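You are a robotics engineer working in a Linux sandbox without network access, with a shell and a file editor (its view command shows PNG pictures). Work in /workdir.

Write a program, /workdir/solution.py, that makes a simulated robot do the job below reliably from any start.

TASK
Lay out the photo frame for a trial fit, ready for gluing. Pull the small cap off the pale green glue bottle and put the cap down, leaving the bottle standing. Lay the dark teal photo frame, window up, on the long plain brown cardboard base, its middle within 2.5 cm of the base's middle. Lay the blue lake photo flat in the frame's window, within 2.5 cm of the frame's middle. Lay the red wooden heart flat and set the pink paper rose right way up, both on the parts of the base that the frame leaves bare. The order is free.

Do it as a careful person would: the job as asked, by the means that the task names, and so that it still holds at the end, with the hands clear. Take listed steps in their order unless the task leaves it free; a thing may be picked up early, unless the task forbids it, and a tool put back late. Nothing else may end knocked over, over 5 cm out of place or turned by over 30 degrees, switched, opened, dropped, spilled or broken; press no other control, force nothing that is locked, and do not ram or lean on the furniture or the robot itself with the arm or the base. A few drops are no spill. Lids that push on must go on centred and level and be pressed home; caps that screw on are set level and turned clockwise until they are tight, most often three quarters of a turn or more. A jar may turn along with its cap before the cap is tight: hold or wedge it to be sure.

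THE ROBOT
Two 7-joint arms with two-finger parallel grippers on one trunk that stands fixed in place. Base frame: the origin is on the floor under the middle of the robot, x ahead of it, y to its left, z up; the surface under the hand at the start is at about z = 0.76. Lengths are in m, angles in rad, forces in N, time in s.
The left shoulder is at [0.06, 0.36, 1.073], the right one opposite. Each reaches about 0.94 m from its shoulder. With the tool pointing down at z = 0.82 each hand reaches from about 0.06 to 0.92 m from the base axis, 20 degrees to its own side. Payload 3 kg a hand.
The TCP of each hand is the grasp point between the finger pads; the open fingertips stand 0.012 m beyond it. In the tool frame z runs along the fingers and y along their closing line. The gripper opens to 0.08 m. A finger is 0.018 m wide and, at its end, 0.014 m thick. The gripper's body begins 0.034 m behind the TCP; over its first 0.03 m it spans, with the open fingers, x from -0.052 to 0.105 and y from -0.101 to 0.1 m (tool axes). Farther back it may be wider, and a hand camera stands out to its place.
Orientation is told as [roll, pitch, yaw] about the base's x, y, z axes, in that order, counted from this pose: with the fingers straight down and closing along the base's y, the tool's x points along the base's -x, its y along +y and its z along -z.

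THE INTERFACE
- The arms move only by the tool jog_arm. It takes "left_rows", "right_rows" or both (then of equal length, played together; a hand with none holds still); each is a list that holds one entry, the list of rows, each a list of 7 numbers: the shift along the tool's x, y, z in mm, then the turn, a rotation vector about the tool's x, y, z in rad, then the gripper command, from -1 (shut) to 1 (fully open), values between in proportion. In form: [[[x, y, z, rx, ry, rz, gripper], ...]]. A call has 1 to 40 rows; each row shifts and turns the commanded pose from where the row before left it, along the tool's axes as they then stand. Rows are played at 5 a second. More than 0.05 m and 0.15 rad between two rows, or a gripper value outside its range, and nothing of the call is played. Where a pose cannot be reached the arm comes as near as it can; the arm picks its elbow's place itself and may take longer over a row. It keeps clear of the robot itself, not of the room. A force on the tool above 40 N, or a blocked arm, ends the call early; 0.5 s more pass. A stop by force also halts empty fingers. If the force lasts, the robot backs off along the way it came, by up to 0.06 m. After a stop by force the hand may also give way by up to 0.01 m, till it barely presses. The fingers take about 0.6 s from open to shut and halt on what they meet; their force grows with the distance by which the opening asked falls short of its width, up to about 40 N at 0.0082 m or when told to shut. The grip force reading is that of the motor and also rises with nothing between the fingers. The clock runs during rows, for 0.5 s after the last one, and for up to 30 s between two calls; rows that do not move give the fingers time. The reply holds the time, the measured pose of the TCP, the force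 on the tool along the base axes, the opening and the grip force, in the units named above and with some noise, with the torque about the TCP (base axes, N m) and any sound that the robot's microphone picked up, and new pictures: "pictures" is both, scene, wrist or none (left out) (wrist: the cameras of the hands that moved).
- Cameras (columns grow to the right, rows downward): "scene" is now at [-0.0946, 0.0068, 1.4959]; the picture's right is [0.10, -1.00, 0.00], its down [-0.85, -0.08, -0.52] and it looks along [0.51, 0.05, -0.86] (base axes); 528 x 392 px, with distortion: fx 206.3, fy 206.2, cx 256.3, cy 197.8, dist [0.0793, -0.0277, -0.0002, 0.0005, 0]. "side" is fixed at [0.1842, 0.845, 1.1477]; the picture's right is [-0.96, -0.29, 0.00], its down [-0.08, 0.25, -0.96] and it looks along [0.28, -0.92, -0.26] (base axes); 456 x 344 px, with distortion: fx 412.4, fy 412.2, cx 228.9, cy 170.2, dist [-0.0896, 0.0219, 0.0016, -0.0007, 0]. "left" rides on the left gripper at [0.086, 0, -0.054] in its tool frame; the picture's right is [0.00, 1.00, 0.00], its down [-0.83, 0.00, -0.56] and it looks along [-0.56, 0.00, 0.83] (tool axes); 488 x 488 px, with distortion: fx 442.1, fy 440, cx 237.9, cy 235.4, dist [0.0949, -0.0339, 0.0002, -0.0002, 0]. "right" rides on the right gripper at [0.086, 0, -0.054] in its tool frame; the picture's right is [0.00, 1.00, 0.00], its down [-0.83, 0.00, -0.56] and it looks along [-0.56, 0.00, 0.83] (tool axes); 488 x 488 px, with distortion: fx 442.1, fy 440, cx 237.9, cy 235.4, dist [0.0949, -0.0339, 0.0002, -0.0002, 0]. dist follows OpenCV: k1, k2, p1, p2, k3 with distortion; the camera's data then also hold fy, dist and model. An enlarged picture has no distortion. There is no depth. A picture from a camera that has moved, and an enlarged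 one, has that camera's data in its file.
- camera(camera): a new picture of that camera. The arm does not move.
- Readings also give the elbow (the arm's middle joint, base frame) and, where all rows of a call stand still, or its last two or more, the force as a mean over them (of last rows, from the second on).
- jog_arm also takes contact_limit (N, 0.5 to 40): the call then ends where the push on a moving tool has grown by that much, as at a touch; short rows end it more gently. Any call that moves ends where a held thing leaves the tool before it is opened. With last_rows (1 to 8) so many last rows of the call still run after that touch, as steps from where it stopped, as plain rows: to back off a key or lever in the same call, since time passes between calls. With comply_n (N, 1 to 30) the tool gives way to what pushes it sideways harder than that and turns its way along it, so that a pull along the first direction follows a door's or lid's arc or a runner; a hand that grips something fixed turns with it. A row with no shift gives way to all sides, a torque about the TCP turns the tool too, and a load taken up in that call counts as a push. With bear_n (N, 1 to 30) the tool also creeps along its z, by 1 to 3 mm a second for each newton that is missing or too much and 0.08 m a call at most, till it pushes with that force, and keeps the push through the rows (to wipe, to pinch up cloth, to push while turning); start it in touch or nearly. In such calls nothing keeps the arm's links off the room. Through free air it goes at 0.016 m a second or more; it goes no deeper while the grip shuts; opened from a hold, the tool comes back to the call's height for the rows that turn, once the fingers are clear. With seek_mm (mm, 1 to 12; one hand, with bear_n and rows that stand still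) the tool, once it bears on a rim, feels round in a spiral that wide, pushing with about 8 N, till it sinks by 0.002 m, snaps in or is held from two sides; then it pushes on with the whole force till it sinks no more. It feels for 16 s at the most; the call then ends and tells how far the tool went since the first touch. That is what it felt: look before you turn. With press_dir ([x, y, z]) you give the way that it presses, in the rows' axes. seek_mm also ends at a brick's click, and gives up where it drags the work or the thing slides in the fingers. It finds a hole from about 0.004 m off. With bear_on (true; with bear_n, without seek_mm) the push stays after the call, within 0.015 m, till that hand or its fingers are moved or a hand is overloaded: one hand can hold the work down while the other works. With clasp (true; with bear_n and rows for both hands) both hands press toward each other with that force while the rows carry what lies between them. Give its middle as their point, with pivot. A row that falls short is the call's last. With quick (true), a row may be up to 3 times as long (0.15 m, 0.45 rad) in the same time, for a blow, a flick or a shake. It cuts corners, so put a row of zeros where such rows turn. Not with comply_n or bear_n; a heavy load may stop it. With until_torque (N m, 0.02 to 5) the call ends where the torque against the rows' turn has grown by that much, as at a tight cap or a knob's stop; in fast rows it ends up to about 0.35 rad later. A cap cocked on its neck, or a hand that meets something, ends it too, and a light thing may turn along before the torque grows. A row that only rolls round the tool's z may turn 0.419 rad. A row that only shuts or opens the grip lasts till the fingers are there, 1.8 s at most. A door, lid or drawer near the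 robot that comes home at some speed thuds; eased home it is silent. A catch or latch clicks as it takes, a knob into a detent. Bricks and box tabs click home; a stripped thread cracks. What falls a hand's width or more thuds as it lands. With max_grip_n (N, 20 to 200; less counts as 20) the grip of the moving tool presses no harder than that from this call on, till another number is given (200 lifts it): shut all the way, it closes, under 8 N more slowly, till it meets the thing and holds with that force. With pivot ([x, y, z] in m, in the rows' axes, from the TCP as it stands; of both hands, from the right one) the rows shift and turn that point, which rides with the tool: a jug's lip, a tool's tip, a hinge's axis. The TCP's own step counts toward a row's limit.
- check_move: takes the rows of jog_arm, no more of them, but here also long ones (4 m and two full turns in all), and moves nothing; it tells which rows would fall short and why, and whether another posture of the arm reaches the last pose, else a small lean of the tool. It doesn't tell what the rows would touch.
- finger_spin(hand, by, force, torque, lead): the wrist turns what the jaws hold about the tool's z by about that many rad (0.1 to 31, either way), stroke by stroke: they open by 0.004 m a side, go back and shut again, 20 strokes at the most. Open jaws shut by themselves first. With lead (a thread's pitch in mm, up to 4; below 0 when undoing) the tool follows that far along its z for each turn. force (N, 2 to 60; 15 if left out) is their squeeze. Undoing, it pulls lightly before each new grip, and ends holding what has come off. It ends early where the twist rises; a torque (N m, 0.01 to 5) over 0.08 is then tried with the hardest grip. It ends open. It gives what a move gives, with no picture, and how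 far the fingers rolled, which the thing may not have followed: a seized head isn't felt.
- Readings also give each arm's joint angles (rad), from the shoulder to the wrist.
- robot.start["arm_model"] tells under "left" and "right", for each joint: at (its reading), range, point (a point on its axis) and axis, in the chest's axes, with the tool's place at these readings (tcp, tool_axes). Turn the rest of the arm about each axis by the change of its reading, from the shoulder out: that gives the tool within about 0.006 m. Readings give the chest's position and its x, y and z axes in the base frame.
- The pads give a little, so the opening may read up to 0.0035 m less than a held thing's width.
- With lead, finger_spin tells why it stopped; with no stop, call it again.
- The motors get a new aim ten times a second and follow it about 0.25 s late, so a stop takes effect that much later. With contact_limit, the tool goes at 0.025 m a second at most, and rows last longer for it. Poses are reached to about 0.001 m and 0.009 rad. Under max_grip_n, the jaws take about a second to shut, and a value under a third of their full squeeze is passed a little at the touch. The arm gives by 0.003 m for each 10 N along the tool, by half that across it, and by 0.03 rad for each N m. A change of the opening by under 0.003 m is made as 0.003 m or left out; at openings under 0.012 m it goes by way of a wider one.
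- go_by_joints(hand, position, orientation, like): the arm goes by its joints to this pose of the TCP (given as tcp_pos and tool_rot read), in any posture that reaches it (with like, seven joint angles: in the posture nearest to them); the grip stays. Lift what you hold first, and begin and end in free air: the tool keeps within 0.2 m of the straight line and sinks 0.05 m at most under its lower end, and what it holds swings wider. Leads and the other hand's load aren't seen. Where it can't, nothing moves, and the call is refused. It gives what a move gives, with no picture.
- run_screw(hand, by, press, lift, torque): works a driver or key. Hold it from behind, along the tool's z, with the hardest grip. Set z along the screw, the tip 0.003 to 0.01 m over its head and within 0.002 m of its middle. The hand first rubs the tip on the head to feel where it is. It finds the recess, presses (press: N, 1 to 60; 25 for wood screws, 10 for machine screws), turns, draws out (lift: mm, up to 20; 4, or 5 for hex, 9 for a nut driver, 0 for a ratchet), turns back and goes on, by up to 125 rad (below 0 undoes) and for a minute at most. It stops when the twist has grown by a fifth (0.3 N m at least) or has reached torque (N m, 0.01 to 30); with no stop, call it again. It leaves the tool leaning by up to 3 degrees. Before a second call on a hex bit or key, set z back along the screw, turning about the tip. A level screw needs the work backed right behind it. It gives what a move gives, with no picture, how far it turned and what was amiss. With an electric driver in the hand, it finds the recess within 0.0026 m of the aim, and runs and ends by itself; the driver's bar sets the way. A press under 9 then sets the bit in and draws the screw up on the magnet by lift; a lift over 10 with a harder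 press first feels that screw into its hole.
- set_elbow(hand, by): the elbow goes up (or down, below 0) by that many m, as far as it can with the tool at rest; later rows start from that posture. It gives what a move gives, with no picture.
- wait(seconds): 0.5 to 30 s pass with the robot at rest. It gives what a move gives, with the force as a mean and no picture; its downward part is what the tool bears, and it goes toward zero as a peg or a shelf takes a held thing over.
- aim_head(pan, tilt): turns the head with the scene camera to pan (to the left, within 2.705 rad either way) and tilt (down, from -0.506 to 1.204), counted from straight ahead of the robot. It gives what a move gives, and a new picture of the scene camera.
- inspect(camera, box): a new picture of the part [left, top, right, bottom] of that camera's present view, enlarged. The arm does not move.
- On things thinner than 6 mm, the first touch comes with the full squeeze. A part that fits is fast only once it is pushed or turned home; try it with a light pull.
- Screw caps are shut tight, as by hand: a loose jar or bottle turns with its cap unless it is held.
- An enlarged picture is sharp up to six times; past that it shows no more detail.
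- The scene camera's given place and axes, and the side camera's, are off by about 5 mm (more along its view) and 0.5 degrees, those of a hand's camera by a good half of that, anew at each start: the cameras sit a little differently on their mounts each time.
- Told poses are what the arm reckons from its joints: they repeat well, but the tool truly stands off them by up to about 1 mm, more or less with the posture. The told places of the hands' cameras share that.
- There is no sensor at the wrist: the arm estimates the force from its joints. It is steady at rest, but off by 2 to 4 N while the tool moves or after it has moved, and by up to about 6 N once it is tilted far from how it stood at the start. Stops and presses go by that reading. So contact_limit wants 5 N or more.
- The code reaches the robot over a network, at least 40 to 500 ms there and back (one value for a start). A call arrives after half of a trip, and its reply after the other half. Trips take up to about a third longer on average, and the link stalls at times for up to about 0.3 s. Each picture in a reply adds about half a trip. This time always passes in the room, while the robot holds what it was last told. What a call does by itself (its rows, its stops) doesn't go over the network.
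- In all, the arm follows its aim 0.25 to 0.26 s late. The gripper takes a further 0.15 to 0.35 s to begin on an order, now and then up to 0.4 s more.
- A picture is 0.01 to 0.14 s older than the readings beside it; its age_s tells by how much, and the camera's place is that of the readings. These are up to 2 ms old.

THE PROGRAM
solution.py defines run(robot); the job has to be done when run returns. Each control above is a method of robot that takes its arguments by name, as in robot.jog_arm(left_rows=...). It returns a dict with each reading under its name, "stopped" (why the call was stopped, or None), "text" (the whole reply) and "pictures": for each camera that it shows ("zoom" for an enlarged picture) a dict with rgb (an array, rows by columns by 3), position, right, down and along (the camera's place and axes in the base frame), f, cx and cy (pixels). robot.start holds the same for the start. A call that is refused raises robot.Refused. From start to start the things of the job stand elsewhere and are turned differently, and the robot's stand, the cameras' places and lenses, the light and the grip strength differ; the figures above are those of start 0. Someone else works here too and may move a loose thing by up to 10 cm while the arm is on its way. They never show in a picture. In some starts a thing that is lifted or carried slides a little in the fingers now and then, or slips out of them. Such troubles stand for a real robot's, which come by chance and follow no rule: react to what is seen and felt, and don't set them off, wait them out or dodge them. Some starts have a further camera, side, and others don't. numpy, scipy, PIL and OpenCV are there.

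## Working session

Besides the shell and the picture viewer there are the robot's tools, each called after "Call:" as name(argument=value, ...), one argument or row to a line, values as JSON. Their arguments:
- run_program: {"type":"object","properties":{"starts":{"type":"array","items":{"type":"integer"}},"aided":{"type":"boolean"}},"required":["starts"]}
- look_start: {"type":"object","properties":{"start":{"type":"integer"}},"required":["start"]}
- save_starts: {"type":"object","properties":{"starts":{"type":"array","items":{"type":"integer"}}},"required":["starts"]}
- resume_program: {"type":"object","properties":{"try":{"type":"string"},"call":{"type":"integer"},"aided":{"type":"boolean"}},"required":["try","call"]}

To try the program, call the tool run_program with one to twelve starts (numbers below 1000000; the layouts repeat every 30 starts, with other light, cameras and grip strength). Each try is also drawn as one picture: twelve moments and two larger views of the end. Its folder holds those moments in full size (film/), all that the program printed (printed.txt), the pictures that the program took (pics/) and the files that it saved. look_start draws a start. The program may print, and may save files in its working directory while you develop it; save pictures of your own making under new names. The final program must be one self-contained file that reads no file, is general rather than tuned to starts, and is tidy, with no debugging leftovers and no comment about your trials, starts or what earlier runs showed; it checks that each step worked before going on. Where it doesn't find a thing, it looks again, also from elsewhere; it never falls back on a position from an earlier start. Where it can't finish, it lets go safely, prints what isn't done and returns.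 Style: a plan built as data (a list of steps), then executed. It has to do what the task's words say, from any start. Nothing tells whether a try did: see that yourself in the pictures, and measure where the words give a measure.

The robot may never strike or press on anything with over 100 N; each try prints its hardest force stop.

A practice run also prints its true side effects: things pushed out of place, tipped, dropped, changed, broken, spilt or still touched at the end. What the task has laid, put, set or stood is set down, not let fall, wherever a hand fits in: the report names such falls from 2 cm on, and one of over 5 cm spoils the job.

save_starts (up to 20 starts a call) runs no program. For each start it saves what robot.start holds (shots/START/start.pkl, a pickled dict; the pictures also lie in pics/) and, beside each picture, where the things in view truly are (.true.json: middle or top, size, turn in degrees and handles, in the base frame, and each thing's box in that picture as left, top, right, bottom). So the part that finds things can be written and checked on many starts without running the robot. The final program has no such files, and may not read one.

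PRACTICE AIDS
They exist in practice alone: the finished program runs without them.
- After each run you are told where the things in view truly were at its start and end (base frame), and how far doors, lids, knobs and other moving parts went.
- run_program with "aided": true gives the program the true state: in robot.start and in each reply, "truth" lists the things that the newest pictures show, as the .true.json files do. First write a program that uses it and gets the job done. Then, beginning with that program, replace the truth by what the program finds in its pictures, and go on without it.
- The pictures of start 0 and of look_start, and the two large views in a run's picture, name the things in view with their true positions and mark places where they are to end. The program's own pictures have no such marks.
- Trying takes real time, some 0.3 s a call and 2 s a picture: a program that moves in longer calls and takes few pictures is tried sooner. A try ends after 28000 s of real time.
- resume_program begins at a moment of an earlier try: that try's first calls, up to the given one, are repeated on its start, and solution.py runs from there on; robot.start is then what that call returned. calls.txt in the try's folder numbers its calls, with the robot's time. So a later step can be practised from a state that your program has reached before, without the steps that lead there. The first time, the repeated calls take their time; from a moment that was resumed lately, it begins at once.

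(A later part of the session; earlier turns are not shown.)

```bash
cd /workdir; ls; wc -l src/*.py; cat src/f_work.py
```

```text
dev
final.py
final_before_rose.py
final_before_skew.py
mont.py
pics
runs
shots
solution.py
src
start0
tab.py
  143 src/a_head.py
  154 src/b_arm.py
  105 src/c_hand.py
  363 src/d_vision.py
  247 src/e_job.py
  589 src/f_work.py
   64 src/g_plan.py
 1665 total
# ---------------------------------------------------------------- the work

CARRY_HEIGHT = 0.03  # of a thing's underside over the table: clear of a rose on the base
BOTTLE_GRIP_HEIGHT = 0.069
BOTTLE_LIFT = 0.013
OVERHANG = 0.032  # of the photo over the table's edge, so that a finger gets under it
WINDOW_PLAY = np.subtract(WINDOW, SIZE['photo'][:2]) / 2
PINCH_SKEW = 1.3 * DEG  # by which the curled photo points left of the fingers that pinch it
PHOTO_POINTS = lattice(*[np.linspace(-0.5, 0.5, 4)] * 2, [0]) * SIZE['photo']

# Openings at which each thing is held.
HOLDS = {'bottle': (0.033, 0.043), 'cap': (0.0095, 0.017), 'frame': (0.015, 0.026), 'photo': (0.0006, 0.004),
         'heart': (0.017, 0.036), 'rose': (0.017, 0.03)}
# Closing line, grip point in the thing's own axes, and cost.
GRIPS = {'heart': [(90 * DEG, (0.006, 0), 0.1), (45 * DEG, (0.002, 0.0035), 0), (-45 * DEG, (0.002, -0.0035), 0)],
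         'rose': [(closing * DEG, (0, 0), 0) for closing in range(0, 180, 30)]}
# How to tell a fallen thing, the opening and how far toward its top to take it, and the dip and height to let it go at.
RIGHTING = {'cap': (fallen_cap, 0.035, 0.006, 42 * DEG, 0.019), 'rose': (overturned_rose, 0.038, 0.0, 36 * DEG, 0.026)}


def tips_on(point, axes):
    """The pose that has the lowest edge of the fingertips at a point."""
    low_side = -np.sign(axes[2, 0]) * FINGER_HALF_WIDTH
    tilted = min(1.0, abs(axes[2, 0]) / 0.4)
    over = axes @ [0.4 * tilted * low_side, 0, FINGERTIP]
    return Pose(point - at_height(over, axes[2] @ [low_side, 0, FINGERTIP]), axes)


def fingertips(pose, width):
    """Points on the ends of the fingers at an opening."""
    across = [side * (width / 2 + out) for side in (-1, 1) for out in (0, FINGER_THICKNESS + 0.002)]
    return pose.at + lattice([-FINGER_HALF_WIDTH, FINGER_HALF_WIDTH], across, [FINGERTIP]) @ pose.axes.T


def under_photo(foot, heading, slope, dip, roll, depth, width):
    """The pose whose lower finger reaches by depth under the near end of a photo that slopes up from its far end."""
    end = foot + SIZE['photo'][0] * (np.sin(slope) * UP - np.cos(slope) * flat(heading))
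    axes = tool(heading, dip)
    return Pose(end + axes @ [width / 2, 0, depth - FINGERTIP], tool(heading, dip, roll))


def transfer(name, thing, goal, grip):
    """The poses of moving a flat thing: view, over it, grip, lifted, over the goal, and set down."""
    end = carried(grip, thing, goal)
    high = grip.at[2] - thing.at[2] + max(TABLE + CARRY_HEIGHT, thing.at[2] + 0.015)
    view = view_of(name, thing, grip.axes)
    return [view, shifted(grip, 0.025 * UP), grip, raised(grip, high), raised(end, high), end]


def bottle_grip(bottle):
    """The side grip of a standing bottle, with the fingers along its yaw."""
    return Pose(bottle.at + BOTTLE_GRIP_HEIGHT * UP, tool(bottle.yaw, 6 * DEG))


def bottle_view(bottle):
    return view_of('bottle', bottle, tool(bottle.yaw, 25 * DEG))


class Job(Bench):
    """The steps of the work, and the checks on them."""

    def __init__(self, robot):
        super().__init__(robot)
        self.bottle_home = None
        self.bottle_turn = 0.0
        self.cap_off = self.reviewed = False

    # ---- taking and setting down

    def grasp(self, hand, name, force=20):
        if hand.jaws(0, force):
            raise Setback(f'the fingers caught on something at the {name}')
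        self.check_hold(hand, name)

    def close_on(self, hand, name, grip):
        """Takes a small thing with the fingertips just off what it lies on."""
        hand.move(shifted(grip, 0.016 * UP), step=0.015)
        hand.feel(grip, step=0.001, deeper=0.008)
        if hand.pose.at[2] > grip.at[2] + 0.002:
            self.poor_views.append(grip.axes)
            raise Setback(f'the fingers came down on something at the {name}')
        hand.move(shifted(hand.pose, 0.0007 * UP), step=0.003)
        self.grasp(hand, name)

    @staticmethod
    def check_hold(hand, name):
        least, most = HOLDS[name]
        if not least <= hand.opening <= most:
            raise Setback(f'the {name} is not in the fingers (opening {hand.opening:.4f} m)')

    def lower(self, hand, name, pose):
        """Lowers what a hand holds to a pose, or till it rests; it may have slid down in the fingers."""
        if hand.pose.at[2] > pose.at[2] + 0.03:
            hand.move(shifted(pose, 0.025 * UP), step=0.015)
        if hand.feel(shifted(pose, 0.0002 * UP)):
            hand.play([shifted(hand.pose, 0.0007 * UP)], 0.003)
        self.check_hold(hand, name)

    def set_down(self, hand, name, pose):
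        self.lower(hand, name, pose)
        hand.jaws(hand.opening + 0.016)
        hand.move(shifted(hand.pose, 0.05 * UP), step=0.015)

    def finger_cost(self, pose, width, name):
        """Grows as the open fingers come near other things."""
        tips = fingertips(pose, width)
        below = [other for other, thing in self.things.items() if box_of(other, thing).top < tips[:, 2].min() + 0.002]
        return 60 * max(0, 0.012 - self.space(tips, name, *below).min())

    def stands(self, name):
        """Looks at the cap or the rose from straight above; tells whether it is upright."""
        self.sight(self.hand_for(name), name,
                   lambda thing: [Option([view_of(name, thing, tool(way, 56 * DEG))]) for way in ROUND])
        fallen = RIGHTING[name][0](self.view, self.things[name])
        if fallen:
            self.note(name, fallen)
        else:
            self.upright.add(name)
        return not fallen

    def clear_spot(self, name):
        """A place on the table, near a small thing, with room for the fingers all round."""
        own = at_height(self.things[name].at, TABLE)
        places = own + lattice(*[np.linspace(-0.1, 0.1, 11)] * 2, [0])
        room = np.minimum(self.space(places, name), places[:, 0] - self.edge)
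        stretch = np.maximum(np.linalg.norm((places - self.hand_for(name).arm.shoulder)[:, :2], axis=1) - 0.66, 0)
        return places[np.argmax(np.minimum(room, 0.05) - 0.2 * np.linalg.norm(places - own, axis=1) - 0.4 * stretch)]

    def stand_up(self, name):
        """Tilts a fallen cap or rose upright in a clear place; one that lies awkwardly is only moved and turned."""
        hand, thing, spot = self.hand_for(name), self.things[name], self.clear_spot(name)
        _, width, offset, dip, height = RIGHTING[name]
        grip = tips_on(to_world(thing, [offset, 0, 0.001]), tool(thing.yaw, 116 * DEG))
        moves = [(grip, Pose(spot + height * UP, tool(heading, dip)), 0) for heading in ROUND]
        handy = np.sign(hand.arm.shoulder[1]) * np.array([-135, 60]) * DEG
        for way, yaw in product(ROUND, handy[np.abs(wrap(handy - thing.yaw)) > 30 * DEG]):
            grip = tips_on(thing.at + 0.001 * UP, tool(thing.yaw + way))
            moves.append((grip, carried(grip, thing, Thing(spot, yaw)), 1 + abs(np.sin(way))))
        options = []
        for grip, end, cost in moves:
            lifted = shifted(grip, 0.025 * UP)
            options.append(Option([lifted, grip, lifted, raised(end, lifted.at[2]), end],
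                                  cost + 3 * self.finger_cost(grip, width, name)))
        hand.asked = width
        _, grip, lifted, over, end = hand.begin(self.shunning(options), self.room(hand, name)).poses
        self.close_on(hand, name, grip)
        try:
            hand.move(lifted, over, step=0.012)
            self.set_down(hand, name, end)
        finally:
            self.presume(name, hand.pose.at, 0.0)

    def let_go(self, side):
        """After a setback: sets down what a hand may still hold, and draws it clear."""
        hand = getattr(self, side)
        if hand.asked == 0:
            hand.jaws(0, 20)
            if hand.opening > HOLDS['photo'][1]:
                hand.feel(Pose(at_height(hand.pose.at, TABLE), hand.pose.axes))
                hand.play([shifted(hand.pose, 0.001 * UP)], 0.003)
            hand.jaws(OPEN if hand is self.left else hand.opening + 0.02)
        clear = backed(hand.pose, 0.06 if hand is self.left else 0.03)
        if hand.pose.at[2] < TRAVEL_HEIGHT:
            hand.play([clear, raised(clear, TRAVEL_HEIGHT)], 0.015)
        if hand is self.left:
            self.bottle_held = False

    # ---- bottle and cap

    def bottle_spot(self):
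        """A clear place for the bottle that both hands reach, away from the rest of the work."""
        places = lattice(np.arange(self.edge + 0.06, 0.62, 0.01), np.arange(0.16, 0.42, 0.01), [TABLE])
        work = np.min([box_gap(box_of(name, self.things[name]), places)
                       for name in ('frame', 'photo', 'base') if name in self.things], axis=0, initial=1.0)
        reach = np.linalg.norm((places - self.right.arm.shoulder)[:, :2], axis=1)
        score = (4 * np.minimum(self.space(places, 'bottle'), 0.055) + 2 * np.minimum(work, 0.13)
                 - 3 * np.maximum(reach - 0.82, 0) - 0.3 * np.linalg.norm(places[:, :2] - [0.5, 0.3], axis=1))
        return places[np.argmax(score)]

    def bottle_way(self, start, goal):
        """The poses that carry the bottle low over the table, round other things, to a goal."""
        bends = (start.at + goal.at) / 2 + lattice(*[np.linspace(-0.12, 0.12, 13)] * 2, [0])
        ways = np.concatenate([np.linspace(start.at, bends, 12), np.linspace(bends, goal.at, 12)])
        costs = (200 * (np.maximum(0.035 - self.space(ways, 'bottle'), 0) ** 2).sum(0)
                 + 20 * (np.diff(ways, axis=0) ** 2).sum((0, 2)) + (ways[..., 0].min(0) < self.edge + 0.04))
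        bend = Thing(bends[np.argmin(costs)], start.yaw + wrap(goal.yaw - start.yaw) / 2)
        return [shifted(bottle_grip(place), BOTTLE_LIFT * UP) for place in (start, bend, goal)] + [bottle_grip(goal)]

    def take_bottle(self, goals_for):
        """Takes the bottle by its side with the left hand and stands it at one of the goals that go with the grip."""
        hand = self.left

        def options(bottle):
            found = []
            for swerve in np.arange(-60, 46, 15) * DEG:
                bottle = bottle._replace(yaw=bearing(bottle.at - hand.arm.shoulder) + swerve)
                grip = bottle_grip(bottle)
                for goal, cost in goals_for(bottle):
                    poses = [bottle_view(bottle), backed(grip, 0.08), grip, *self.bottle_way(bottle, goal)]
                    found.append(Option(poses, cost + 0.1 * abs(swerve), (bottle, goal)))
            return found

        route = self.sight(hand, 'bottle', options)
        (bottle, goal), grip = route.note, route.poses[2]
        for distance in (0.08, 0.04):
            hand.move(backed(grip, distance), step=0.015)
            if not self.measure(hand, 'bottle') or apart(self.things['bottle'].at, bottle.at) > 0.02:
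                raise Setback('the bottle is no longer where it was seen')
        self.presumed.add('bottle')
        if hand.feel(grip, step=0.004):
            raise Setback('the left hand met something on its way to the bottle')
        self.grasp(hand, 'bottle')
        self.bottle_held = True
        self.bottle_home = bottle.at if self.bottle_home is None else self.bottle_home
        self.carry_bottle(goal)

    def held_bottle(self):
        return Thing(at_height(self.left.pose.at, TABLE), bearing(self.left.pose.axes[:, 2]))

    def carry_bottle(self, goal):
        """Watches the bottle on its way: once it has slid down in the fingers it would drag on the table and tip."""
        hand, start = self.left, self.held_bottle()
        *way, end = self.bottle_way(start, goal)
        gripped = held_collar(hand.picture())
        try:
            for pose in legs([hand.pose, *way], 0.016):
                hand.move(pose, step=0.009)
                collar = held_collar(hand.picture())
                if (collar & gripped).sum() < 0.8 * (collar | gripped).sum():
                    raise Setback('the bottle has shifted in the fingers')
            self.lower(hand, 'bottle', end)
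        finally:
            self.presume('bottle', *self.held_bottle())
            self.bottle_turn += wrap(self.things['bottle'].yaw - start.yaw)

    def hold_bottle(self):
        spot = self.bottle_spot()
        self.take_bottle(lambda bottle: [(Thing(spot, -90 * DEG), 0)])

    def cap_routes(self):
        """Ways to take the cap from the side opposite the left hand, pull it off and stand it beside the bottle."""
        bottle = self.held_bottle()
        places = np.array([bottle.at + reach * flat(bottle.yaw + side * DEG)
                           for reach in (0.06, 0.08, 0.11) for side in range(-60, 61, 20)])
        off_way = np.linalg.norm(places[:, None] - np.linspace(bottle.at, self.bottle_home, 20), axis=2)
        scores = (2 * np.minimum(self.space(places, 'bottle'), 0.035) + 2 * np.minimum(places[:, 0] - self.edge, 0.06)
                  + np.minimum(off_way.min(1), 0.06) + 0.5 * np.minimum(off_way[:, -1], 0.12) + 0.1 * places[:, 1])
        seat, options = Thing(bottle.at + CAP_SEAT * UP, 0.0), []
        for dip, (place, score) in product((55 * DEG, 65 * DEG), zip(places, scores)):
            grip = Pose(seat.at + 0.017 * UP, tool(bottle.yaw + np.pi, dip))
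            end = carried(grip, seat, Thing(place, 0.0))
            pulled = shifted(grip, 0.028 * UP)
            poses = [backed(grip, 0.06), grip, pulled, raised(end, pulled.at[2]), end]
            options.append(Option(poses, -10 * score, place))
        return options

    def uncap(self):
        hand = self.right
        hand.asked = 0.035
        route = hand.begin(self.cap_routes(), self.room(hand))
        planned = self.held_bottle()
        for _ in range(3):
            if not self.measure(hand, 'bottle'):
                raise Setback('the top of the bottle did not show')
            if nozzle_shows(self.view, self.things['bottle']):
                self.cap_off = True
                return
            if apart(self.things['bottle'].at, self.left.pose.at) < 0.008:
                break
            self.left.jaws(0.055)
            if self.measure(hand, 'bottle'):
                self.left.move(bottle_grip(planned._replace(at=self.things['bottle'].at)), step=0.005)
            self.grasp(self.left, 'bottle')
        shift = self.things['bottle'].at - planned.at
        _, grip, pulled, over, end = (shifted(pose, shift) for pose in route.poses)
        hand.move(backed(grip, 0.03), step=0.01)
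        if hand.feel(grip, step=0.003):
            raise Setback('the right hand met something on its way to the cap')
        self.grasp(hand, 'cap')
        hand.move(pulled, step=0.003)
        self.check_hold(hand, 'cap')
        self.cap_off = True
        self.presume('cap', route.note + shift, 0.0)
< truncated lines 305-326 >
...', lambda bottle: [Option([bottle_view(Thing(bottle.at, way))]) for way in ROUND])
        self.cap_off = nozzle_shows(self.view, self.things['bottle'])

    def bottle_stands_free(self):
        if self.bottle_held or not self.known('bottle'):
            return False
        return self.bottle_home is None or (apart(self.things['bottle'].at, self.bottle_home) < 0.03
                                            and abs(self.bottle_turn) < 20 * DEG)

    def stand_cap(self):
        if not self.stands('cap'):
            self.stand_up('cap')

    # ---- frame, heart and rose

    def frame_on_base(self):
        frame, base = self.things.get('frame'), self.things.get('base')
        return (self.known('frame', 'base') and apart(frame.at, base.at) < 0.012
                and abs(wrap(frame.yaw - base.yaw - np.pi / 2, np.pi)) < 15 * DEG)

    def frame_goal(self):
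        """The frame lies across the base, which leaves both ends of the base bare."""
        if self.frame_on_base():
            return self.things['frame']
        base = self.things['base']
        return Thing(base.at + SIZE['base'][2] * UP, base.yaw + np.pi / 2)

    def lay_frame(self):
        hand, base = self.right, self.look('base')
        if self.frame_on_base():
            return
        border = (SIZE['frame'][1] + WINDOW[1]) / 4

        def options(frame):
            found = []
            for side, facing, crossing in product((-1, 1), (0, np.pi), (-np.pi / 2, np.pi / 2)):
                for axes, cost in leanings(frame.yaw + facing, frame.at, hand.arm.shoulder):
                    grip = tips_on(to_world(frame, [0, side * border, WINDOW_FLOOR + 0.002]), axes)
                    poses = transfer('frame', frame, Thing(base.at + SIZE['base'][2] * UP, base.yaw + crossing), grip)
                    crowding = sum(self.finger_cost(pose, 0.04, 'frame') for pose in (grip, poses[-1]))
                    found.append(Option(poses, cost + crowding))
            return found

        _, above, grip, lifted, over, end = self.sight(hand, 'frame', options).poses
        frame = self.things['frame']
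        hand.asked = 0.04
        hand.move(shifted(above, 0.02 * UP), above, step=0.02)
        if hand.feel(shifted(grip, (TABLE - frame.at[2]) * UP), step=0.0015):
            hand.move(shifted(hand.pose, 0.002 * UP), step=0.003)
        self.grasp(hand, 'frame')
        self.photo_seated = False
        try:
            hand.move(raised(lifted, hand.pose.at[2] + 0.01), over, step=0.015)
            self.set_down(hand, 'frame', end)
        finally:
            spin = bearing(hand.pose.axes[:, 1]) - bearing(grip.axes[:, 1])
            self.presume('frame', hand.pose.at + turned(spin * UP) @ (frame.at - grip.at), frame.yaw + spin)
        self.look('base')

    def on_bare_base(self, name):
        if not self.known(name, 'base'):
            return False
        middle = at_height(self.things[name].at, 0)
        return (box_gap(box_of('base', self.things['base']), middle) < -0.017
                and box_gap(box_of('frame', self.frame_goal()), middle) > SIZE[name][1] / 2 + 0.003)

    def off_frame_place(self, name):
        """Whether the heart or the rose leaves room for the frame and the fingers that bring it."""
        if not {name, 'base'} <= set(self.things) or self.on_bare_base(name):
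            return True
        return box_gap(box_of('frame', self.frame_goal()), at_height(self.things[name].at, 0)) > 0.035

    def bare_spot(self, name):
        """The middle of the base's bare end that falls to the heart or the rose."""
        base = self.things['base']
        shift = to_local(base, self.frame_goal().at)[0]
        ends = [to_world(base, [shift / 2 + side * (SIZE['base'][0] + SIZE['frame'][1]) / 4, 0, SIZE['base'][2]])
                for side in (-1, 1)]
        own = self.things[name].at
        other = self.things.get({'heart': 'rose', 'rose': 'heart'}[name])
        if other is None:
            return min(ends, key=lambda end: apart(end, own))
        costs = [apart(ends[k], own) + apart(ends[1 - k], other.at) + (apart(ends[k], other.at) < 0.05) for k in (0, 1)]
        return ends[int(np.argmin(costs))]

    def lay_trim(self, name):
        """Moves the heart or the rose onto a bare end of the base."""
        hand, width = self.right, SIZE[name][1] + 0.018
        if not (self.known(name) and self.frame_on_base()):
            self.look('base')
        if self.on_bare_base(name):
            return

        def options(thing):
            found, spot = [], self.bare_spot(name)
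            for (closing, offset, cost), side, spin in product(GRIPS[name], (-1, 1), (-60 * DEG, 0, 60 * DEG)):
                for axes, lean_cost in leanings(thing.yaw + closing + side * np.pi / 2, thing.at, hand.arm.shoulder):
                    grip = tips_on(to_world(thing, [*offset, 0.001]), axes)
                    poses = transfer(name, thing, Thing(spot, thing.yaw + spin), grip)
                    crowding = sum(self.finger_cost(pose, width, name) for pose in (grip, poses[-1]))
                    found.append(Option(poses, cost + lean_cost + 0.05 * abs(spin) + crowding))
            return found

        _, above, grip, lifted, over, end = self.sight(hand, name, options).poses
        hand.asked = width
        hand.move(above, step=0.015)
        self.close_on(hand, name, grip)
        try:
            hand.move(lifted, over, step=0.015)
            self.set_down(hand, name, end)
        finally:
            self.presume(name, hand.pose.at, 0.0)
        self.look('base')

    def set_rose(self):
        if not self.stands('rose'):
            self.stand_up('rose')
        elif not self.on_bare_base('rose'):
            self.lay_trim('rose')

    def rose_is_set(self):
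        return self.on_bare_base('rose') and 'rose' in self.upright

    # ---- photo

    def on_frame(self, photo):
        return photo.at[2] > self.things['frame'].at[2]

    def leans(self, photo):
        """Whether a photo that is not on the frame lies partly on the frame or the base."""
        points = to_world(photo, PHOTO_POINTS) * [1, 1, 0]
        gap = min(box_gap(box_of(name, self.things[name]), points).min() for name in ('frame', 'base'))
        return gap < 0 and not self.on_frame(photo)

    def press_spot(self, photo):
        """Where to press on the photo: in its middle or, so as not to bend one that leans, at its low edge."""
        if self.on_frame(photo):
            low = np.clip(to_local(photo, self.window_floor().at)[:2] / WINDOW_PLAY, -1, 1)
            return Thing(to_world(photo, [0.016 * low[0], 0.019 * low[1], 0]), photo.yaw + np.pi / 2)
        if not self.leans(photo):
            return Thing(to_world(photo, [0.006, 0, 0]), photo.yaw)
        edges = [Thing(photo.at + reach * flat(photo.yaw + turn * DEG), photo.yaw + turn * DEG)
                 for reach, turn in ((0.032, 0), (0.019, 90), (0.032, 180), (0.019, 270))]
        return max(edges, key=lambda edge: self.space(to_world(edge, lattice([0], [-0.02, 0.02], [0])), 'photo').min())

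    def slide_photo(self, path_for):
        """Presses on the photo with both fingertips and slides it along the places that path_for gives."""
        hand = self.right

        def options(photo):
            photo = photo._replace(yaw=wrap(photo.yaw, np.pi))
            found, spot, path = [], self.press_spot(photo), path_for(photo)
            farthest = max((photo, *path), key=lambda place: apart(place.at, hand.arm.shoulder))
            for facing in (0, np.pi):
                for axes, cost in leanings(spot.yaw + facing, farthest.at, hand.arm.shoulder):
                    press = tips_on(spot.at + SIZE['photo'][2] * UP, axes)
                    found.append(Option([view_of('photo', photo, axes), shifted(press, 0.012 * UP), press,
                                         *[carried(press, photo, place) for place in path]], cost, path[-1]))
            return found

        route = self.sight(hand, 'photo', options)
        if self.photo_seated:
            return
        _, above, press, *path = route.poses
        photo = self.things['photo']
        hand.asked = 0.024
        hand.move(shifted(above, 0.02 * UP), above, step=0.02)
        if not hand.feel(press, step=0.001, deeper=photo.at[2] - TABLE + 0.008):
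            raise Setback('the fingers did not meet the photo')
        if photo.at[2] == TABLE and not self.leans(photo) and not refine(hand_view(hand.picture()), 'photo', photo):
            raise Setback('the photo is no longer where it was seen')
        hand.play([shifted(pose, (hand.pose.at[2] - press.at[2]) * UP) for pose in path], 0.008, bear_n=5)
        self.presume('photo', *route.note)
        hand.play([shifted(hand.pose, 0.035 * UP)], 0.01)

    def way_clear(self, photo):
        """The place to which a leaning photo is best drawn off what it leans on."""
        shifts = np.array([reach * flat(way) for reach in (0.03, 0.05, 0.07, 0.09) for way in ROUND])
        points = to_world(photo, PHOTO_POINTS) + np.linspace(0, shifts, 6)[:, :, None]
        crowding = (np.maximum(0.012 - self.space(points, 'photo'), 0) ** 2).sum(2)
        lengths, ends = np.linalg.norm(shifts, axis=1), photo.at + shifts
        costs = (lengths * (1 + 3000 * crowding.mean(0)) + 1000 * crowding[-1]
                 + 0.3 * np.linalg.norm(ends[:, :2] - [self.edge, 0], axis=1) + (ends[:, 0] < self.edge + 0.05))
        return [photo._replace(at=ends[np.argmin(costs)])]

    def way_to_edge(self, photo):
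        """Two places by which the photo slides clear of other things till it juts over the table's edge."""
        if self.leans(photo):
            return self.way_clear(photo)
        last = self.edge - OVERHANG + SIZE['photo'][0] / 2
        back, aside, end_y = lattice([-0.03, 0, 0.05, 0.12], np.arange(-3, 16) * 0.02, np.arange(-3, 5) * 0.04).T
        bends = np.stack(np.broadcast_arrays(np.maximum(last, photo.at[0] - back), photo.at[1] + aside, photo.at[2]), 1)
        ends = np.stack(np.broadcast_arrays(last, end_y, photo.at[2]), 1)
        middles = np.concatenate([np.linspace(photo.at, bends, 8), np.linspace(bends, ends, 14)])
        crowding = np.maximum(0.025 - self.space(middles[:, :, None] + PHOTO_POINTS, 'photo').min(2), 0) ** 2
        lengths = np.linalg.norm(np.diff(middles, axis=0), axis=2).sum(0)
        stretch = np.maximum(np.linalg.norm((bends - self.right.arm.shoulder)[:, :2], axis=1) - 0.84, 0)
        best = np.argmin(500 * crowding.sum(0) + lengths + 0.3 * np.abs(end_y - 0.02) + 30 * stretch)
        return [Thing(bends[best], photo.yaw if back[best] == aside[best] == 0 else 0.0), Thing(ends[best], 0.0)]

    def juts_out(self):
        photo = self.things['photo']
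        return (abs(self.edge - photo.at[0] + SIZE['photo'][0] / 2 - OVERHANG) < 0.006
                and abs(wrap(photo.yaw, np.pi)) < 8 * DEG)

    def photo_routes(self):
        """Ways to pinch the jutting photo, stand its far end in the window and let it down on the lower finger."""
        photo, window = self.things['photo'], self.window_floor()
        heading = wrap(photo.yaw, np.pi)
        foot = at_height(photo.at + flat(heading) * SIZE['photo'][0] / 2, TABLE)
        options = []
        dips = np.array([46, 54, 62]) * DEG
        for roll, facing, dip, turn_late in product((np.pi / 2, -np.pi / 2), (0, np.pi), dips, (False, True)):
            scoop = [under_photo(foot + 0.002 * part * flat(heading), heading, 14 * DEG * part, (49 - 9 * part) * DEG,
                                 roll, 0.017, OPEN) for part in (0, 0.5, 1)]
            before = shifted(scoop[0], -0.004 * flat(heading))
            way = window.yaw + facing
            goal = window.at + 0.0005 * UP + (WINDOW[0] / 2 - 0.0125) * flat(way)
            stood = under_photo(goal, way, dip + 2 * DEG, dip, roll, 0.014, 0)
            stood = stood._replace(axes=turned(-PINCH_SKEW * tool(way, dip)[:, 0]) @ stood.axes)
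            lowered = [under_photo(goal, way, slope, dip + part * (62 * DEG - dip), roll, 0.012, 0.03)
                       for part, slope in zip((0.25, 0.5, 0.75, 1), np.linspace(dip - 7 * DEG, 16 * DEG, 5)[1:])]
            lifted, over = shifted(scoop[-1], [0.04, 0, 0.045]), shifted(stood, 0.025 * UP)
            midway = Pose(over.at + 0.03 * UP, tool(heading, 62 * DEG, roll)) if turn_late else lifted
            drawn = shifted(lowered[-1], -0.014 * flat(way))
            options.append(Option([backed(before, 0.07), before, *scoop, lifted, midway, over, stood, *lowered, drawn],
                                  dip - dips[0] + 0.3 * turn_late))
        return options

    def carry_photo(self):
        """Slides the photo, too thin to be taken off the top, to the table's edge and lays it in the window."""
        hand = self.right
        self.look_at_edge()
        for _ in range(3):
            if 'photo' not in self.things or not self.juts_out():
                self.slide_photo(self.way_to_edge)
            self.look('frame')
            self.look('photo', np.arange(-90, 91, 30) * DEG)
            if self.juts_out():
                break
        else:
            raise Setback('the photo did not come to the edge of the table')
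        poses = hand.begin(self.photo_routes(), self.room(hand, 'photo')).poses
        (_, before, *scoop, lifted, midway, over, stood), (*lowered, drawn) = poses[:9], poses[9:]
        hand.move(before, step=0.01)
        hand.move(*scoop, step=0.005)
        self.grasp(hand, 'photo', force=200)
        try:
            hand.move(lifted, midway, over, step=0.015)
            hand.move(stood, step=0.005)
            aside = WINDOW_PLAY[1] * stood.axes[:, 0]  # a corner that stands on the rim drops in
            hand.move(shifted(stood, aside), shifted(stood, -aside), stood, step=0.001)
            self.check_hold(hand, 'photo')
        finally:
            self.presume('photo', hand.pose.at + 0.04 * hand.pose.axes[:, 2], bearing(hand.pose.axes[:, 2]))
        hand.jaws(0.03)
        hand.move(*lowered, step=0.005)
        hand.move(drawn, shifted(drawn, 0.04 * UP), step=0.005)

    def way_to_window(self, photo):
        window = self.window_floor()
        return [Thing(at_height(window.at, photo.at[2]), photo.yaw + wrap(window.yaw - photo.yaw, np.pi))]

    def look_at_window(self):
        self.look('frame', self.things['frame'].yaw + np.array([-15, 0, 15, 165, 180, 195]) * DEG)

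    def lay_photo(self):
        """Brings the photo to the window or, where it already lies on the frame, slides it to the middle."""
        photo = self.things['photo'] if self.known('photo') else self.look('photo')
        if self.photo_seated:
            return
        if self.on_frame(photo):
            self.slide_photo(self.way_to_window)
        else:
            self.carry_photo()
        self.look_at_window()

    def review(self):
        """Looks once more at the finished work."""
        self.look('base')
        self.find('frame')
        self.look_at_window()
        self.reviewed = True
```

```bash
cd /workdir; cat src/a_head.py src/c_hand.py
```

```text
"""Trial fit of a photo frame: uncap the glue, then lay heart, rose, frame and photo on the base.

The head camera finds the things and a hand camera measures each one just before it is taken.
Lengths are in metres, angles in radians, and places in the robot's base frame.
"""
from collections import namedtuple
from itertools import product

import cv2
import numpy as np
from scipy import ndimage, optimize
from scipy.spatial.transform import Rotation

DEG = np.pi / 180
UP = np.array([0.0, 0.0, 1.0])
TABLE = 0.76
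TRAVEL_HEIGHT = 0.97

# Length, width and height of the things.
SIZE = {
    'base': (0.235, 0.088, 0.010),
    'frame': (0.154, 0.110, 0.010),
    'photo': (0.097, 0.064, 0.001),
    'heart': (0.029, 0.032, 0.004),
    'rose': (0.025, 0.025, 0.012),
    'bottle': (0.039, 0.039, 0.132),
    'cap': (0.015, 0.015, 0.023),
}
WINDOW = (0.111, 0.070)
WINDOW_FLOOR = 0.004
CAP_SEAT = 0.109

# The hand, in tool axes.
OPEN = 0.08
FINGERTIP = 0.012
FINGER_HALF_WIDTH = 0.009
FINGER_THICKNESS = 0.014
CAMERA_PLACE = np.array([0.086, 0.0, -0.054])
CAMERA_AXIS = np.array([-0.5625, 0.0, 0.8268])
TOOL_AT_REST = np.diag([-1.0, 1.0, -1.0])

Pose = namedtuple('Pose', 'at axes')
Thing = namedtuple('Thing', 'at yaw')  # the middle of its underside, and the way its length points
Box = namedtuple('Box', 'at yaw length width top')


class Setback(Exception):
    """A try at a step did not work out; the step may be tried again."""


class NoWay(Setback):
    """An arm has no clear way to where it is wanted."""


# ---------------------------------------------------------------- geometry

def turned(vector):
    return Rotation.from_rotvec(vector).as_matrix()


def flat(angle):
    return np.array([np.cos(angle), np.sin(angle), 0.0])


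def bearing(vector):
    return np.arctan2(vector[1], vector[0])


def wrap(angle, period=2 * np.pi):
    return (angle + period / 2) % period - period / 2


def apart(a, b):
    return np.hypot(a[0] - b[0], a[1] - b[1])


def angle_between(axes, others):
    return np.arccos(np.clip((np.sum(axes * others) - 1) / 2, -1, 1))


def at_height(point, z):
    return np.array([point[0], point[1], z])


def tool(heading, dip=90 * DEG, roll=0.0):
    """Tool axes: fingers along heading, dipped below level; with no roll the camera is on top."""
    z = np.cos(dip) * flat(heading) - np.sin(dip) * UP
    x = np.sin(dip) * flat(heading) + np.cos(dip) * UP
    return np.column_stack([x, np.cross(z, x), z]) @ turned([0, 0, roll])


def shifted(pose, vector):
    return Pose(pose.at + vector, pose.axes)


def raised(pose, z):
    return Pose(at_height(pose.at, max(z, pose.at[2])), pose.axes)


def backed(pose, distance):
    return shifted(pose, -distance * pose.axes[:, 2])


def carried(pose, start, end):
    """Where a hand that holds a thing at start has to be for the thing to be at end."""
    spin = turned((end.yaw - start.yaw) * UP)
    return Pose(end.at + spin @ (pose.at - start.at), spin @ pose.axes)


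def legs(poses, length):
    """The poses that cut a way of straight moves into legs of at most a length."""
    for start, end in zip(poses, poses[1:]):
        turn = Rotation.from_matrix(start.axes.T @ end.axes).as_rotvec()
        count = int(1 + np.linalg.norm(end.at - start.at) / length)
        for part in np.arange(1, count + 1) / count:
            yield Pose(start.at + part * (end.at - start.at), start.axes @ turned(part * turn))


def to_world(thing, local):
    return thing.at + np.asarray(local) @ turned(thing.yaw * UP).T


def to_local(thing, points):
    return (np.asarray(points) - thing.at) @ turned(thing.yaw * UP)


def box_of(name, thing):
    length, width, height = SIZE[name]
    return Box(thing.at, thing.yaw, length, width, thing.at[2] + height)


def box_gap(box, points):
    """Signed distance of points from a box that reaches down to the floor."""
    local = to_local(box, points)
    out = np.stack([np.abs(local[..., 0]) - box.length / 2, np.abs(local[..., 1]) - box.width / 2,
                    np.asarray(points)[..., 2] - box.top])
    return np.linalg.norm(np.maximum(out, 0), axis=0) + np.minimum(out.max(0), 0)


def lattice(*axes):
    return np.array(list(product(*axes)), float)


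# ---------------------------------------------------------------- moving a hand

class Hand:
    """One arm of the robot, with its latest readings."""

    def __init__(self, robot, side):
        self.robot, self.side, self.reading = robot, side, robot.start
        self.arm = Arm(robot.start['arm_model'][side], np.array(robot.start['chest position']))
        self.rest = Pose(np.array([0.42, 0.45 if side == 'left' else -0.45, 1.15]), TOOL_AT_REST)
        self.asked = OPEN
        self.camera_error = np.zeros(3)

    @property
    def pose(self):
        turn = Rotation.from_euler('xyz', self.reading[self.side + '_tool_rot']).as_matrix()
        return Pose(np.array(self.reading[self.side + '_tcp_pos']), turn @ TOOL_AT_REST)

    @property
    def joints(self):
        return np.array(self.reading[self.side + '_joint angles'])

    @property
    def opening(self):
        return self.reading[self.side + '_opening']

    def is_at(self, pose, distance=0.008, angle=4 * DEG):
        return np.linalg.norm(self.pose.at - pose.at) < distance and angle_between(self.pose.axes, pose.axes) < angle

    def balls(self):
        """Middles and radii of balls that cover this arm and its hand."""
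        skin = self.pose.at + HAND_SKIN @ self.pose.axes.T
        return np.vstack([self.arm.links(self.joints[None])[0], skin]), np.r_[LINK_RADII, [0.005] * len(skin)]

    def send(self, rows, **options):
        """Plays rows with the grip as last asked; gives the reason for a stop, if there was one."""
        rows = [[*map(float, row), float(np.clip(2 * self.asked / OPEN - 1, -1, 1))] for row in rows]
        for first in range(0, len(rows), 40):
            self.reading = self.robot.jog_arm(**{self.side + '_rows': [rows[first:first + 40]]}, **options)
            if self.reading['stopped']:
                break
        return self.reading['stopped']

    def play(self, poses, step, **options):
        rows, (at, axes) = [], self.pose
        for goal in poses:
            turn = Rotation.from_matrix(axes.T @ goal.axes).as_rotvec()
            count = int(1 + max(np.linalg.norm(goal.at - at) / step, np.linalg.norm(turn) / min(0.14, 6 * step + 0.03)))
            for _ in range(count):
                rows.append([*(1000 * (goal.at - at) @ axes / count), *(turn / count)])
                axes = axes @ turned(turn / count)
            at = goal.at
        return self.send(rows, **options)

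    def move(self, *poses, step=0.04):
        """Goes through free air, in rows of at most the given length."""
        stop = self.play(poses, step)
        if stop or not self.is_at(poses[-1]):
            raise Setback(f'the {self.side} hand did not get there: {stop or "it fell short"}')

    def feel(self, pose, step=0.0012, deeper=0.0):
        """Goes slowly to a pose, or that much deeper; tells whether it met something. An early touch is felt twice."""
        met = None
        for _ in range(4):
            stop = self.play([shifted(pose, -deeper * UP)], step, contact_limit=6)
            if not stop:
                return False
            if 'left the tool' in stop or (met is not None and np.linalg.norm(self.pose.at - met) < 0.0015):
                break
            met = self.pose.at
            short = np.linalg.norm(pose.at - met)
            if short < 0.004 or (deeper and met[2] < pose.at[2]):
                break
            self.play([shifted(self.pose, 0.003 * (met - pose.at) / short)], 0.003)
        return True

    def jaws(self, width, force=200):
        self.asked = width
        return self.send([[0] * 6] * (2 if width else 4), max_grip_n=force)

    def begin(self, options, room):
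        """Picks the best of some routes and goes to its first pose, from above if there is no good straight way."""
        route = self.arm.choose(self.joints, options, room)
        if route and route.merit > 0.85:
            self.move(route.poses[0])
            return route
        if self.pose.at[2] < TRAVEL_HEIGHT - 0.01:
            self.play([raised(self.pose, TRAVEL_HEIGHT)], 0.04)
        options = [option._replace(poses=[raised(option.poses[0], TRAVEL_HEIGHT), *option.poses]) for option in options]
        route = self.arm.choose(self.joints, options, room, swing=True)
        if route is None:
            raise NoWay(f'no clear way for the {self.side} arm')
        above = route.poses[0]
        if not route.straight:
            self.reading = self.robot.go_by_joints(
                hand=self.side, position=above.at.tolist(), like=route.joints.tolist(),
                orientation=Rotation.from_matrix(above.axes @ TOOL_AT_REST).as_euler('xyz').tolist())
        self.move(*route.poses[:2])
        return route._replace(poses=route.poses[1:])

    def picture(self):
        picture = dict(self.robot.camera(camera=self.side)['pictures'][self.side])
        picture['position'] = picture['position'] + self.pose.axes @ self.camera_error
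        return picture
```

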